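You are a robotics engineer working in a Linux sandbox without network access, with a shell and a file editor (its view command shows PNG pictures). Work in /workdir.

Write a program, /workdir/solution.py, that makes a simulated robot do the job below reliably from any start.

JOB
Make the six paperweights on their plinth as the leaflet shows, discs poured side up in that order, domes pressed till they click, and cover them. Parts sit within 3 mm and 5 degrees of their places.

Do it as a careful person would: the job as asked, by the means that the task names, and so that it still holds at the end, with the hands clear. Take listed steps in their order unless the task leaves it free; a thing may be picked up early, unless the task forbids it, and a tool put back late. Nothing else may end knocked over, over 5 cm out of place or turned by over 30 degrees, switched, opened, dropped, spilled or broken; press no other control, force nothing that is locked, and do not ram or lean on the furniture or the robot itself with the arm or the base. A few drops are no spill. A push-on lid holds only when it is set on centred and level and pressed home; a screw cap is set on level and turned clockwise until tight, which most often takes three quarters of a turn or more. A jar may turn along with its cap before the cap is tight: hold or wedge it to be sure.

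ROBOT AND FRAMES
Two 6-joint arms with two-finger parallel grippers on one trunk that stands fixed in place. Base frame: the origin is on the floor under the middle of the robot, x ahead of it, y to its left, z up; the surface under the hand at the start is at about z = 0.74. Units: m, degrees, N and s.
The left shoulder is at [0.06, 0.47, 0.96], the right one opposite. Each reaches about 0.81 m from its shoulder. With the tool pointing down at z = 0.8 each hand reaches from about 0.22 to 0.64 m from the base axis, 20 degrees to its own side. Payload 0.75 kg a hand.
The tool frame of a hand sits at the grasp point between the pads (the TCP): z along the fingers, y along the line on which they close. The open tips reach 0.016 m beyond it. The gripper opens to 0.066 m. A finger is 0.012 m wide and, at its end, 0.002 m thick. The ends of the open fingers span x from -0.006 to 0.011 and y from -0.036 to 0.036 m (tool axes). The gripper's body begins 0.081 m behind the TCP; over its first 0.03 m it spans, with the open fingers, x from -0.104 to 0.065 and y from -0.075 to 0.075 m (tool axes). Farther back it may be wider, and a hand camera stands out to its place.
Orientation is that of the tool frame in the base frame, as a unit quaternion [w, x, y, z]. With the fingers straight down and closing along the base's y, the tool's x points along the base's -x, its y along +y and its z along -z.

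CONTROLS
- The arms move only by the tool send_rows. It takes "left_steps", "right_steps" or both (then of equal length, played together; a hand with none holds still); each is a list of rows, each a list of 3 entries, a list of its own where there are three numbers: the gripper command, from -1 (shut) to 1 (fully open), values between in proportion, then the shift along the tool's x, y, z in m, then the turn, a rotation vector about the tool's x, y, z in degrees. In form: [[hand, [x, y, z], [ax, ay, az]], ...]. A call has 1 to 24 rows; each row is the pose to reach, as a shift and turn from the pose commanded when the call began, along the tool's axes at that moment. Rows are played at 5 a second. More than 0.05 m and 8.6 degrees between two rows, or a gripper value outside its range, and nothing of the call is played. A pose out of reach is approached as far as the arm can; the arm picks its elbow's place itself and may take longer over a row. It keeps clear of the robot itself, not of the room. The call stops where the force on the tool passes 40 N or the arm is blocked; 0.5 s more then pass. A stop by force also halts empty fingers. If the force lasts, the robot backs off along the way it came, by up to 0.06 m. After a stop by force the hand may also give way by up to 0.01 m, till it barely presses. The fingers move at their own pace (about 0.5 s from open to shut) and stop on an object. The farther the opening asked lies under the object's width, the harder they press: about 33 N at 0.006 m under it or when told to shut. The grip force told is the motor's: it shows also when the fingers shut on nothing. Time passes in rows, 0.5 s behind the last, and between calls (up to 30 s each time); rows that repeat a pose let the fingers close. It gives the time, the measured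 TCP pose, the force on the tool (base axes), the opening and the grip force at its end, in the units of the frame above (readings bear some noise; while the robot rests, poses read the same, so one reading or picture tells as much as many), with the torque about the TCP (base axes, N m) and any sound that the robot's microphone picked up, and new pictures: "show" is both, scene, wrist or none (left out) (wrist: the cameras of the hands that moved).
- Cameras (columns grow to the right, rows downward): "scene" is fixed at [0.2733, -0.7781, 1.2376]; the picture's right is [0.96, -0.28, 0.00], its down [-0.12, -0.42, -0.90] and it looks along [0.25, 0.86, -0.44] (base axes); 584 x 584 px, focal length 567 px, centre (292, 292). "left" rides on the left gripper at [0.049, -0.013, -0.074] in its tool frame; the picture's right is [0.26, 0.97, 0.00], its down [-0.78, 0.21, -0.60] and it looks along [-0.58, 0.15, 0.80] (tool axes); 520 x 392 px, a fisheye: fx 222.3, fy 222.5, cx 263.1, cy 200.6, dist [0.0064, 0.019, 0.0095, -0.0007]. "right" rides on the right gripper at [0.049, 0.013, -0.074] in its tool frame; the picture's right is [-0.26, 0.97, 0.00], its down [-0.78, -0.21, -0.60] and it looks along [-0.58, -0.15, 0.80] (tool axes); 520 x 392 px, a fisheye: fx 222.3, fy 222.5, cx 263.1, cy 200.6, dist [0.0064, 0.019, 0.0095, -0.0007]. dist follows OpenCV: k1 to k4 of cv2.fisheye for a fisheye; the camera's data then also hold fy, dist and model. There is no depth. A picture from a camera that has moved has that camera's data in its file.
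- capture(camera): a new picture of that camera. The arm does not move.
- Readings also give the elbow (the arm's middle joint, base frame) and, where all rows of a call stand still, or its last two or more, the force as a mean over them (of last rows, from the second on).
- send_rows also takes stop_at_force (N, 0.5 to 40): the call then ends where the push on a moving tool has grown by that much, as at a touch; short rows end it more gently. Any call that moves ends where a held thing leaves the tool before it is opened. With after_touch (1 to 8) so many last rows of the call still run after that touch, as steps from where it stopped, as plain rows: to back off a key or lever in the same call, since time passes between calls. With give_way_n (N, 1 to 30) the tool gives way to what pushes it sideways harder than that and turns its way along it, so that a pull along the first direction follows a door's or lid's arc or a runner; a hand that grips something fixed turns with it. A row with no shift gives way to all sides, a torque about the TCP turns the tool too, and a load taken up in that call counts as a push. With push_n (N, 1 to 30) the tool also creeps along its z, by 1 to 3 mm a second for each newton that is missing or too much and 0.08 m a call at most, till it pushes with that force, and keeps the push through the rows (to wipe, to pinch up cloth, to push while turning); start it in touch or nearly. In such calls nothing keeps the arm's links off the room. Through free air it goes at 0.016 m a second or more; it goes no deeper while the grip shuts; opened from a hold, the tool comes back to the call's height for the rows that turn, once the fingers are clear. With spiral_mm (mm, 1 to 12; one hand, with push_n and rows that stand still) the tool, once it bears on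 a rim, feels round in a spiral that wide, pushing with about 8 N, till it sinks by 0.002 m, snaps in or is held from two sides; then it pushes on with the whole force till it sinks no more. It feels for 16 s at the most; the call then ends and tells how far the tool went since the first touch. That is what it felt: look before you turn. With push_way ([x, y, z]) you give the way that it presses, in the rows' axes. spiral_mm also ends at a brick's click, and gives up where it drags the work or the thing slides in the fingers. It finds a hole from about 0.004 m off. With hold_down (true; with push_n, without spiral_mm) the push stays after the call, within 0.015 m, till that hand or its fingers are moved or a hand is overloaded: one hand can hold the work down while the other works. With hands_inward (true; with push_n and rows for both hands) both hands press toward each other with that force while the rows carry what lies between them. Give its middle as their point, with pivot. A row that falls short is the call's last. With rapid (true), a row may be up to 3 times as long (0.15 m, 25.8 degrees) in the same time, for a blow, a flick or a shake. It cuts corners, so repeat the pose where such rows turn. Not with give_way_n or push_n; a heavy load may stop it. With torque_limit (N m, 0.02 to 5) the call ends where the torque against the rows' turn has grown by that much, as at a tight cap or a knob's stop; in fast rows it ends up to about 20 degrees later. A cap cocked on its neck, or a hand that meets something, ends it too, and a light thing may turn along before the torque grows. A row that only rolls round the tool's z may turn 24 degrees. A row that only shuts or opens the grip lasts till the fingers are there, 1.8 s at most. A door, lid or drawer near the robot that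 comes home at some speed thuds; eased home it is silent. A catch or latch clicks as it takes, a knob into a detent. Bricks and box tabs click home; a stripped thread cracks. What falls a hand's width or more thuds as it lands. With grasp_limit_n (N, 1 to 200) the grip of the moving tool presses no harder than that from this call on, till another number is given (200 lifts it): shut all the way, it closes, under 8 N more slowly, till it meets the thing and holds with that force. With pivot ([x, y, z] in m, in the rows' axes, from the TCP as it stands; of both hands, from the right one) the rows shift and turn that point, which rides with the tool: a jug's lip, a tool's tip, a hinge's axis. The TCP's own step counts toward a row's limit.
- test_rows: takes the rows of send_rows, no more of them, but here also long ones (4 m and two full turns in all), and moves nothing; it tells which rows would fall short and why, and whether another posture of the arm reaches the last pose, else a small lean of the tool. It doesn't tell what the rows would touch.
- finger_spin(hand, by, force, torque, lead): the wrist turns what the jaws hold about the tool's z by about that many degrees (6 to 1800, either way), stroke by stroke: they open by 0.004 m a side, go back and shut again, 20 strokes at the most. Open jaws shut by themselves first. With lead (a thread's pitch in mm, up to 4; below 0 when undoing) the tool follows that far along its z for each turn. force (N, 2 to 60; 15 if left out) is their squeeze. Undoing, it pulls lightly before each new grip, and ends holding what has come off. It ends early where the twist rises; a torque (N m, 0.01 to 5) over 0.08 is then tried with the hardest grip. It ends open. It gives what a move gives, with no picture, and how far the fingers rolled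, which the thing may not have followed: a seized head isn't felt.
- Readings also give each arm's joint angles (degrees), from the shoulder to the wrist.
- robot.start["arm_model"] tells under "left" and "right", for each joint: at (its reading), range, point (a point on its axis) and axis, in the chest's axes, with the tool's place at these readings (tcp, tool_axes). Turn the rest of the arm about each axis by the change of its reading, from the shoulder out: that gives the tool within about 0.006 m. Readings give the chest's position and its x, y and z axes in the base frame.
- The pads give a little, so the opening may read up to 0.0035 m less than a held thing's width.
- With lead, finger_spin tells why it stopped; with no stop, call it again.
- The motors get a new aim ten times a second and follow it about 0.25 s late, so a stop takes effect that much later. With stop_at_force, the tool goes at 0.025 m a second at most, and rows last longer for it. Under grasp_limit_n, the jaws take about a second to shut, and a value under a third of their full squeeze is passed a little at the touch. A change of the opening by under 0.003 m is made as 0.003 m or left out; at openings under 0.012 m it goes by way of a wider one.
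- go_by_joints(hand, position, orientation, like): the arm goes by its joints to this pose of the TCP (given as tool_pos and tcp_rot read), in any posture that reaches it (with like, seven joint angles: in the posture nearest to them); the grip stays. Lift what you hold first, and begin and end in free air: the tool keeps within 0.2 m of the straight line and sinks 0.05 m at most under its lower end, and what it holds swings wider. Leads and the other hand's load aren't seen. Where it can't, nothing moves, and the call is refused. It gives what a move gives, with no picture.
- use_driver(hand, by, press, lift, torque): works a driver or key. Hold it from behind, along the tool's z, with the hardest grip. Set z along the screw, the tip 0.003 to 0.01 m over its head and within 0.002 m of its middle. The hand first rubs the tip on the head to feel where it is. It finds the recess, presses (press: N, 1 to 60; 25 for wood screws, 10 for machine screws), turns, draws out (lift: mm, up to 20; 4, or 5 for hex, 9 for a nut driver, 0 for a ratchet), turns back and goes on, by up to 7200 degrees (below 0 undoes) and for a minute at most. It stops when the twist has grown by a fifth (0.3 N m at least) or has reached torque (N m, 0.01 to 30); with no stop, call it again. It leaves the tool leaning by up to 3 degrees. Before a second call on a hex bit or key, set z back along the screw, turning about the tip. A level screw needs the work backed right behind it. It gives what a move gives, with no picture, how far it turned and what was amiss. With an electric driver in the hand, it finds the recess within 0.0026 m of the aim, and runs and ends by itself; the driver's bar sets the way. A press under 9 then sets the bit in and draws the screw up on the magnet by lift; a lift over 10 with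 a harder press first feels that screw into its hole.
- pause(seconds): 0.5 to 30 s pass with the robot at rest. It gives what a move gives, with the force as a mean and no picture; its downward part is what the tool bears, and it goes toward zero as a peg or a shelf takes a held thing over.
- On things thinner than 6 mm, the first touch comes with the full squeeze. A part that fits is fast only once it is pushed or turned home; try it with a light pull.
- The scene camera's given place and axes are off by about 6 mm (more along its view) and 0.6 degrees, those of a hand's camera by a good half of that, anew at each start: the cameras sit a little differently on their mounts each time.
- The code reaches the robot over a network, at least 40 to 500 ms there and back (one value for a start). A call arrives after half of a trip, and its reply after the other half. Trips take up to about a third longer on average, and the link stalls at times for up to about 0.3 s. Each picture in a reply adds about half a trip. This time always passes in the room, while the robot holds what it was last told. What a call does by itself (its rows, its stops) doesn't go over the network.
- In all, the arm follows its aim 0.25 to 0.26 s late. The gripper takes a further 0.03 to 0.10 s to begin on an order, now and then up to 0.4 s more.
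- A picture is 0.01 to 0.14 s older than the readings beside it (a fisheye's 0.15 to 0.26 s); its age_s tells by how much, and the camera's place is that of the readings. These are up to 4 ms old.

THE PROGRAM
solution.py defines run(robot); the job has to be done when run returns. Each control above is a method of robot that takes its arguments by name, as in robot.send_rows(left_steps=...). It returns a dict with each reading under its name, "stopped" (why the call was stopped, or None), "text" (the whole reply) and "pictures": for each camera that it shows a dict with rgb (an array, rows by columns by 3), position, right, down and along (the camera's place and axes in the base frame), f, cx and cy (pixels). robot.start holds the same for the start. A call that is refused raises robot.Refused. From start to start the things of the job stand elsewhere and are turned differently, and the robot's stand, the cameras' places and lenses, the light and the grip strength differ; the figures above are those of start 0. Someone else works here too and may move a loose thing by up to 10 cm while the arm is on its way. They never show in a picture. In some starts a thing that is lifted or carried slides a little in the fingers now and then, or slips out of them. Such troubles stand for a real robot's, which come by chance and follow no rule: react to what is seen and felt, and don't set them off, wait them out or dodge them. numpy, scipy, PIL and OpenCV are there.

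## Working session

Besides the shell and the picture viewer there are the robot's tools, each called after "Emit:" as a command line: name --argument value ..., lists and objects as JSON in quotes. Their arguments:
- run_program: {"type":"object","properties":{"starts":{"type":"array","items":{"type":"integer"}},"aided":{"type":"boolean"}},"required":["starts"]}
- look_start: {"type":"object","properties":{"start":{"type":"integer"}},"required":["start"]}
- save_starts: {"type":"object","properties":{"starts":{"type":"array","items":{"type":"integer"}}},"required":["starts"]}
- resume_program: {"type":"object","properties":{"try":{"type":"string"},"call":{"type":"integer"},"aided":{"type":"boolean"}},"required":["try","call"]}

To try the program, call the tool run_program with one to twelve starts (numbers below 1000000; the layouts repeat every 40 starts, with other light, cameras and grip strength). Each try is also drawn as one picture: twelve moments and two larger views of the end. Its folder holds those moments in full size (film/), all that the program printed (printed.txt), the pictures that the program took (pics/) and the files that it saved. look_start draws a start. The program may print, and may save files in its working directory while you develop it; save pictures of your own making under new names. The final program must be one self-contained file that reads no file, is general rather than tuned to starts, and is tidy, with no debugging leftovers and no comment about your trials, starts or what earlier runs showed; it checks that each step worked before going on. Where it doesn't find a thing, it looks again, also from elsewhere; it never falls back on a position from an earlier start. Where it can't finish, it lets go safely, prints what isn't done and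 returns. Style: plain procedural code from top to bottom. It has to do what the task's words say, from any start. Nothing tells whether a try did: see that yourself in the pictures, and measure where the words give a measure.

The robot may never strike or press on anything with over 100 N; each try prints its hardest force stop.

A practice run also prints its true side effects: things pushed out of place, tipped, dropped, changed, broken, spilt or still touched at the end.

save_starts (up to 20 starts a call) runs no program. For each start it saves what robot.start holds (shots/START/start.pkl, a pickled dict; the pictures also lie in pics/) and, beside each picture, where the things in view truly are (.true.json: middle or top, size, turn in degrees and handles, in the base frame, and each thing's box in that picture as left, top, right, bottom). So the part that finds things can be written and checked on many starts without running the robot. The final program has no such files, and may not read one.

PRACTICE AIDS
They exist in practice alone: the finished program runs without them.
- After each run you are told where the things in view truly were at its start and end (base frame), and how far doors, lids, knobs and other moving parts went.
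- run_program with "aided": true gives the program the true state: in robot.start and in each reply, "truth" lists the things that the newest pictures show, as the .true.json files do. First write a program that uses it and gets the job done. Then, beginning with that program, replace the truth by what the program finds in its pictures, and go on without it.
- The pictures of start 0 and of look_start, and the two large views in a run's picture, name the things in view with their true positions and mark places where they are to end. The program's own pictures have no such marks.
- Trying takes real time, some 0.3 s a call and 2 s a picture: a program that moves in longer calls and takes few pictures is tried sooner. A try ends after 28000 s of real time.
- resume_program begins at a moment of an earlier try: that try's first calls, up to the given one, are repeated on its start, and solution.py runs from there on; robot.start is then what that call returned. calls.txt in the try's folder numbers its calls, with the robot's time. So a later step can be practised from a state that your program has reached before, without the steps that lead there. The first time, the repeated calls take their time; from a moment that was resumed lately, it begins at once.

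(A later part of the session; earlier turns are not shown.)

View /workdir/v/l.png

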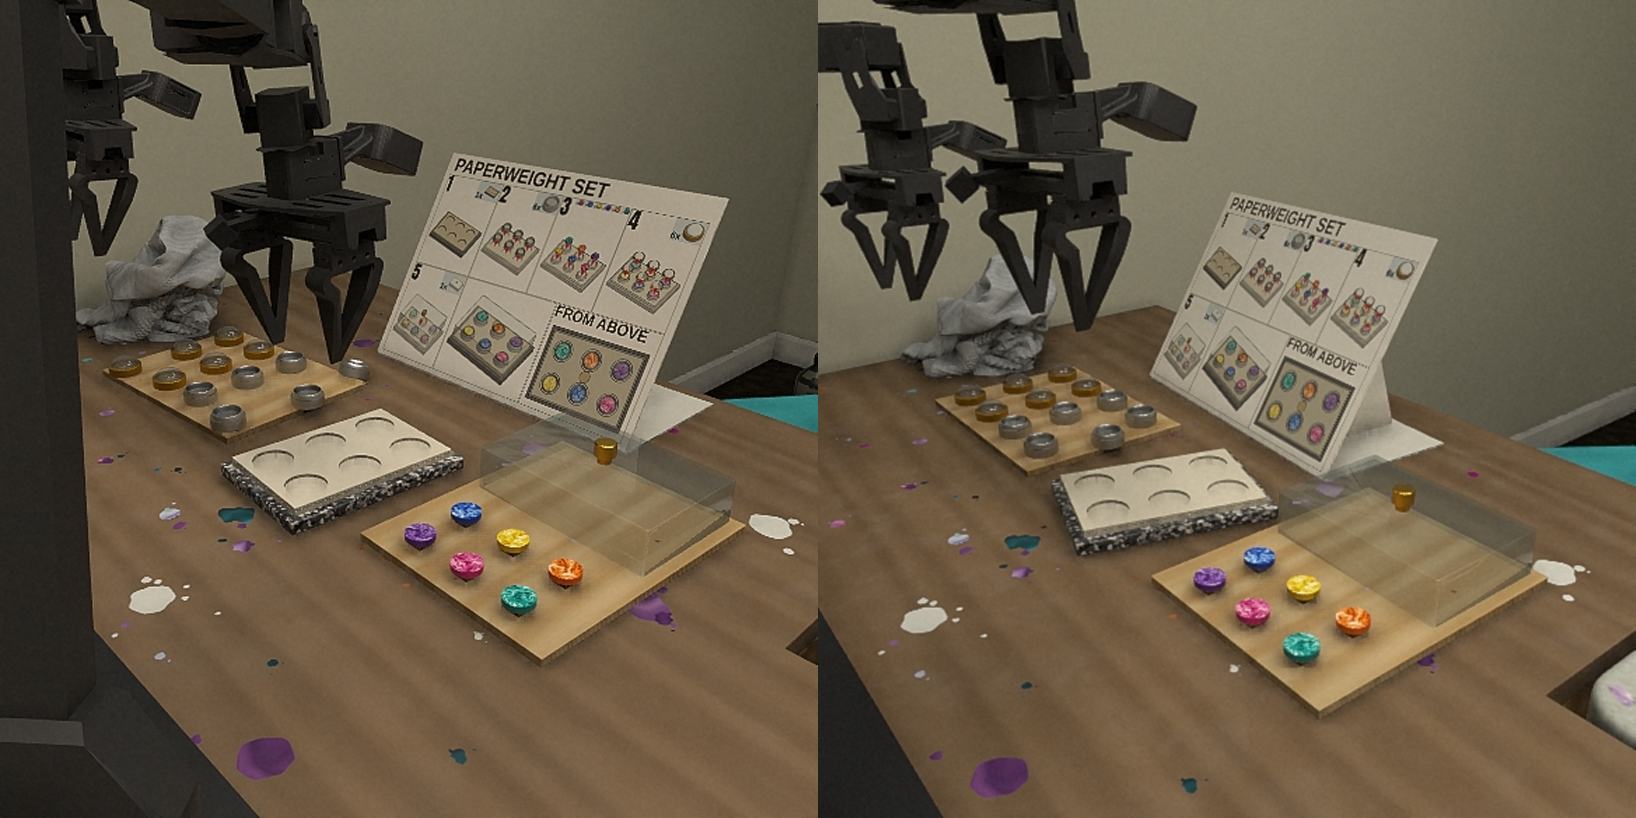

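View /workdir/v/m1.png

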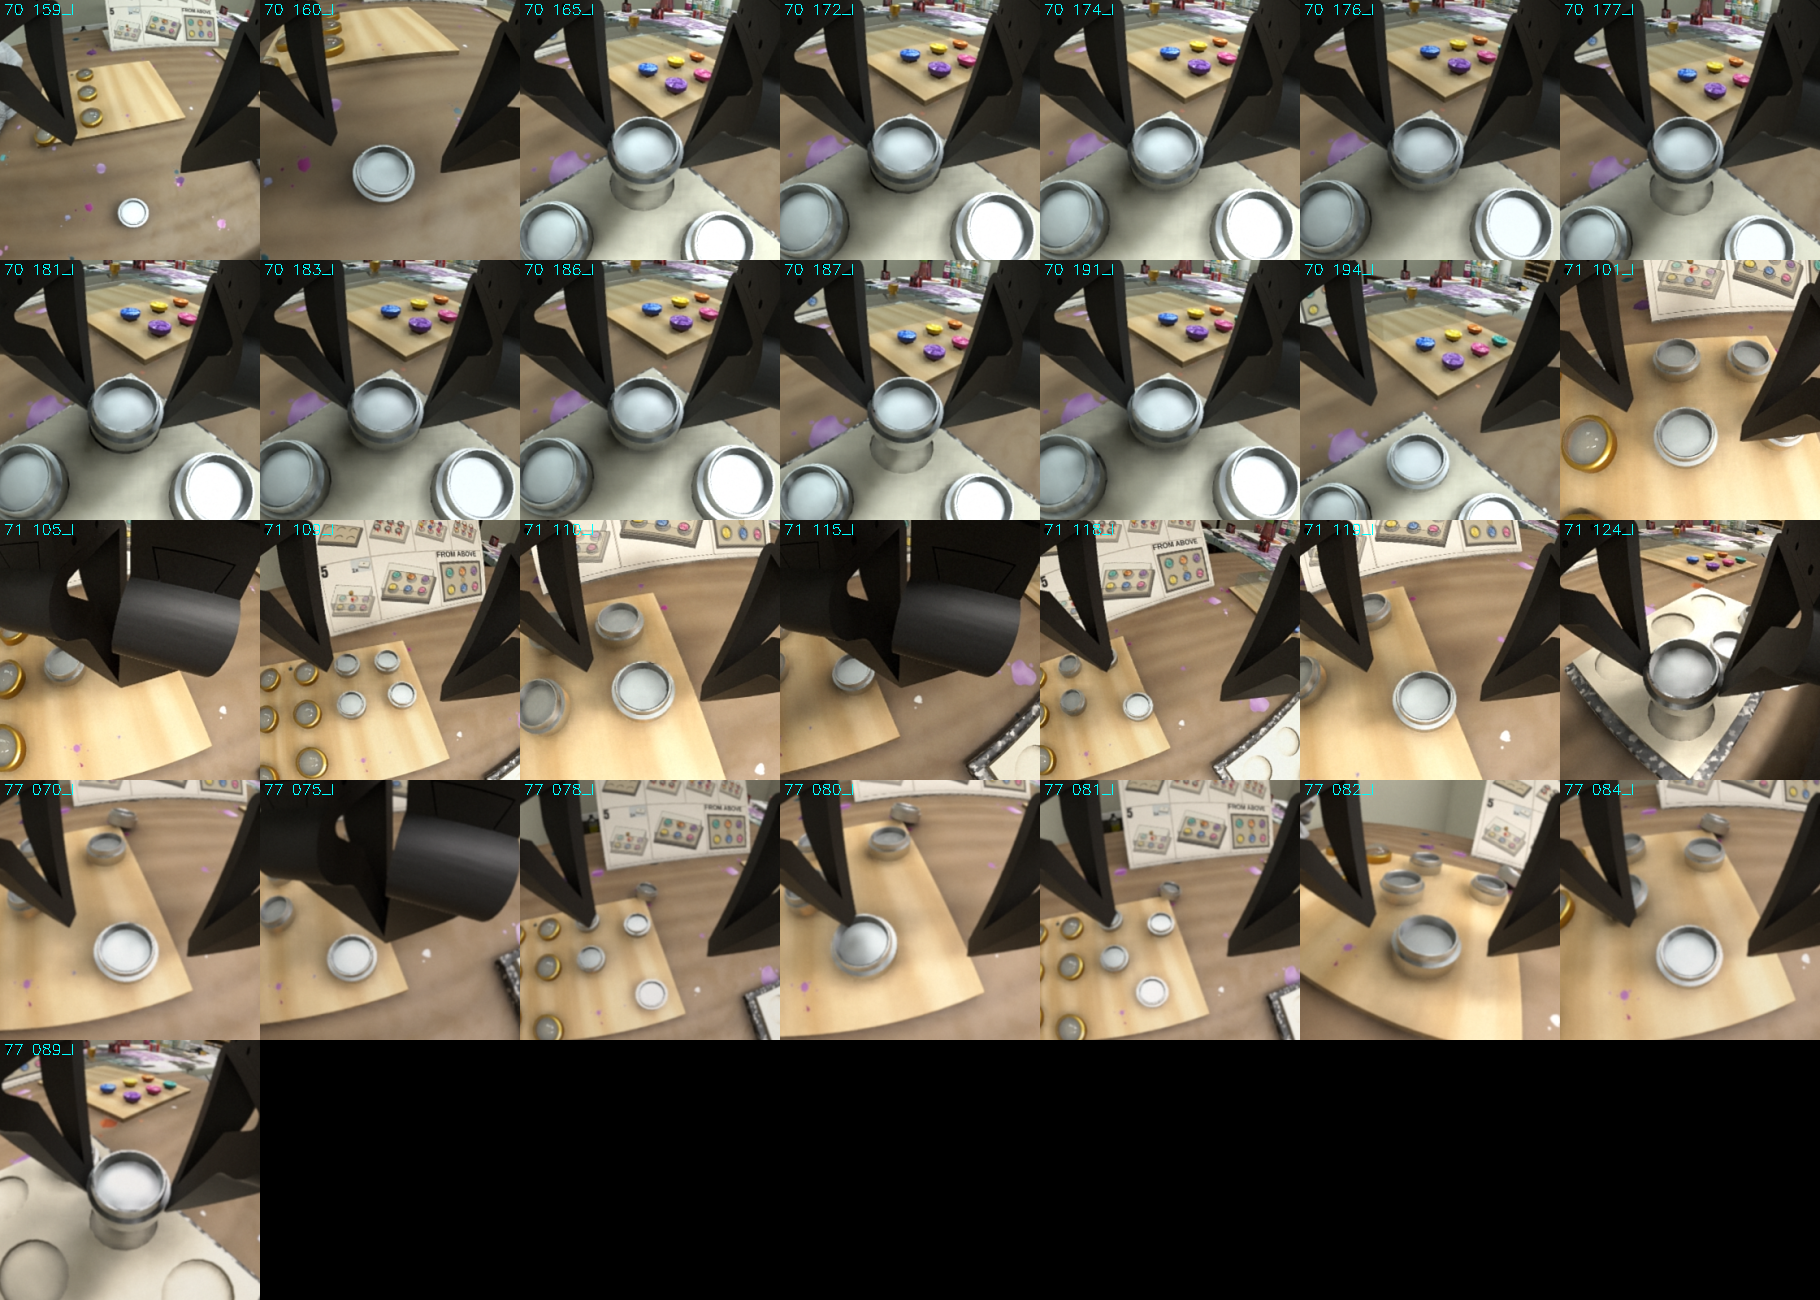

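View /workdir/v/m2.png

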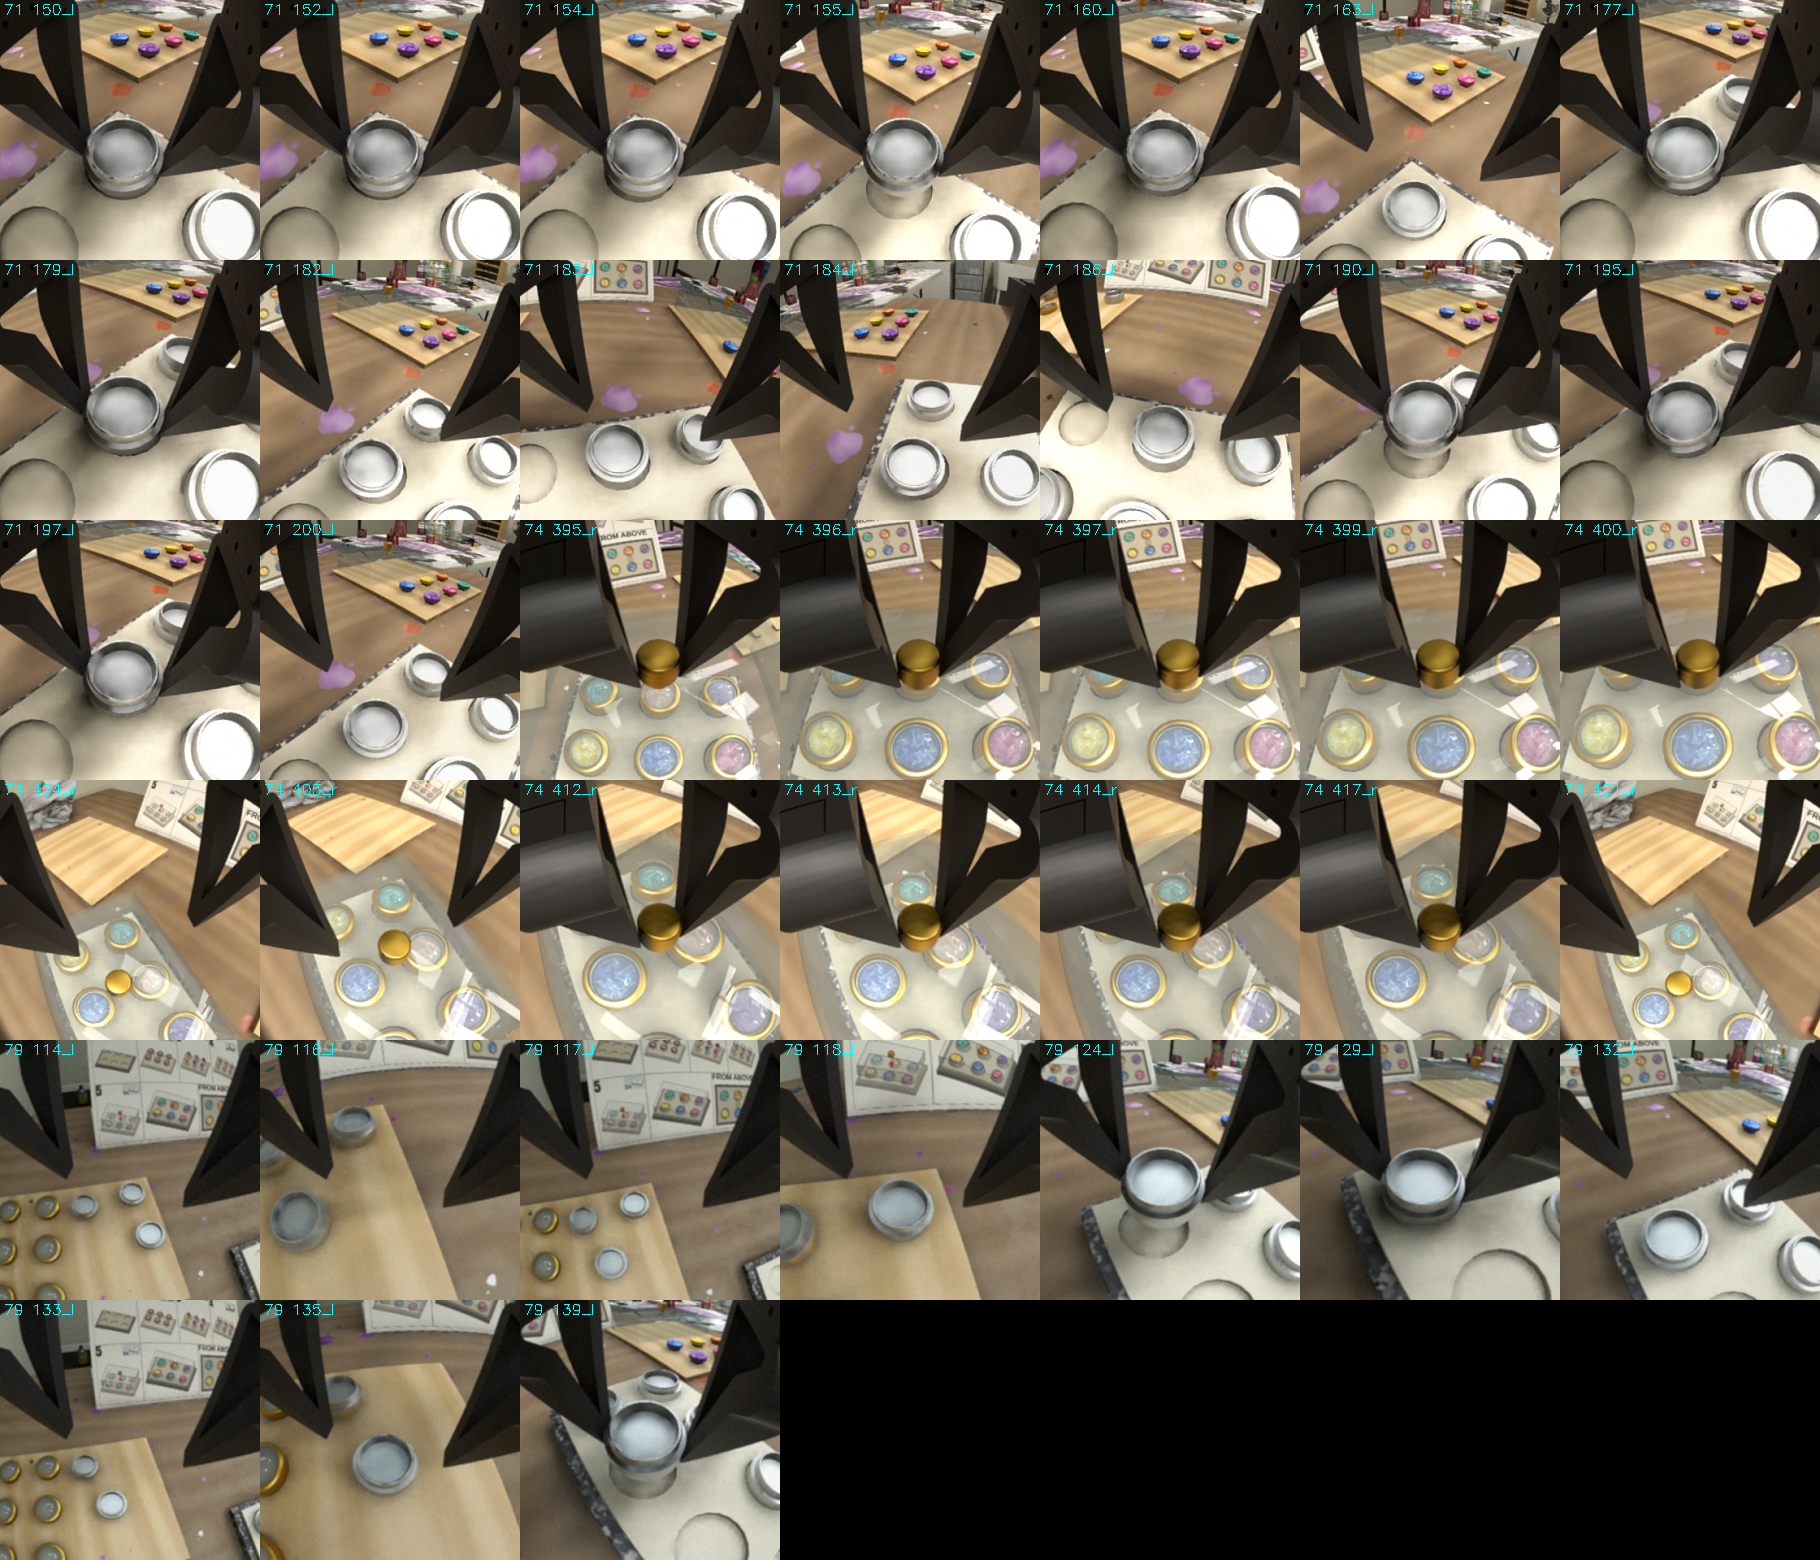

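```bash
cd /workdir && grep -n -i "click" solution.py; echo; sed -n '/^def press_dome/,/^def /p' solution.py | head -70; echo ...; sed -n '/^def run(/,$p' solution.py; grep -n "open(\|truth\|pickle\|#DBG\|imwrite\|^import\|^from" solution.py; cmp solution.py runs/068_start79/solution.py && echo "solution.py is the file that ran"
```

```text
181:               grip=1.0, held=None, clicked=False, anchored=False, wary=False)
799:        arm['clicked'] |= 'snap' in reply['text'] or 'click' in reply['text']
1226:    arm['clicked'] = False
1438:    """Press on a dome's top, harder by steps, till it clicks."""
1441:        if arm['clicked'] or reply['stopped']:
1470:        if found and seated and kind == 'dome' and not arm['clicked']:
1472:        if found and seated and (kind != 'dome' or arm['clicked']):

def press_dome(robot, arm, dome):
    """Press on a dome's top, harder by steps, till it clicks."""
    reply = touch_top(robot, arm, dome['pos'] + 22 * MM * dome['rot'][:, 2])
    for force in (6, 11, 16, 20, 24, 27):
        if arm['clicked'] or reply['stopped']:
            break
        reply = follow(robot, arm, [arm['joints']] * 4, push=-force * UP)
    follow(robot, arm, [arm['joints']] * 3, push=0 * UP)


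def nudge_disc(robot, arm, disc, colour):
...
def run(robot):
    arms = {name: make_arm(robot.start, name) for name in ('left', 'right')}
    job = dict(arms=arms, stand=0, made={}, feet={})
    parts = [(kind, colour) for kind in ('setting', 'disc', 'dome') for colour in PLACES]
    try:
        persist(bring_plinth, robot, job)
        for kind, colour in parts:
            arm = arms['right' if kind == 'disc' else 'left']
            add_part(robot, arm, job, kind, colour)
            if all(kind in job['made'].get(other, []) for other in PLACES):
                persist(park, robot, arm)
        add_cover(robot, arms['right'], job)
    except (Failed, robot.Refused) as reason:
        missing = [f'{colour} {kind}' for kind, colour in parts if kind not in job['made'].get(colour, [])]
        print(f'Stopped: {reason}. Not done: {", ".join(missing + ["cover"])}.')
    for arm in arms.values():
        try:
            persist(withdraw, robot, arm, job)
        except (Failed, robot.Refused) as reason:
            print(f'The {arm["name"]} hand is not clear: {reason}.')
7:import cv2
8:import numpy as np
9:from scipy import ndimage
10:from scipy.optimize import least_squares
11:from scipy.spatial.transform import Rotation
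solution.py is the file that ran
```

View /workdir/runs/068_start71/film.png

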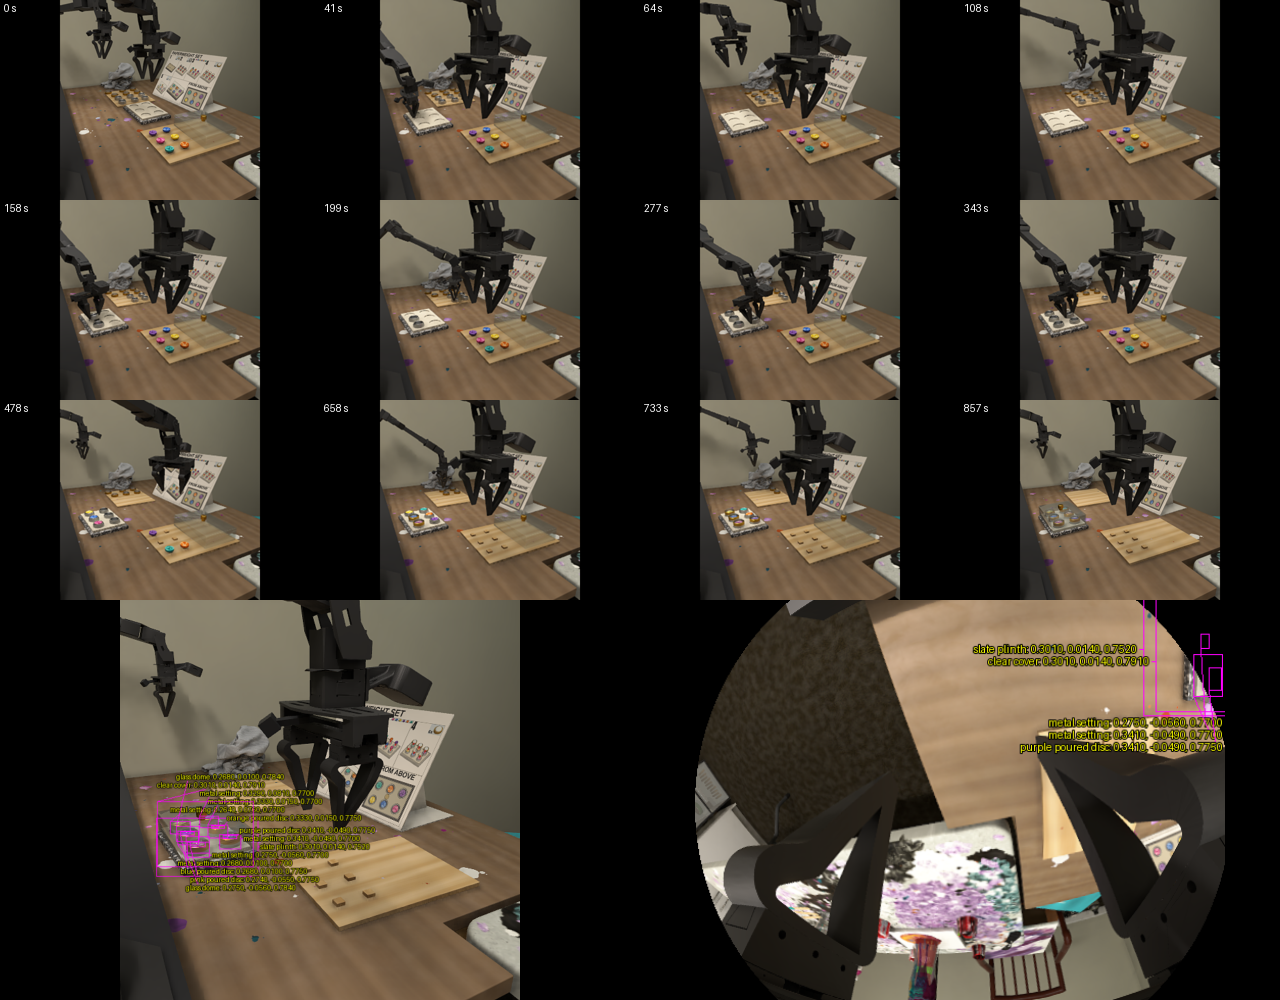

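```bash
cd /workdir && cmp solution.py dev/final_068.py && python3 -m py_compile solution.py && echo ok
```

```text
ok
```

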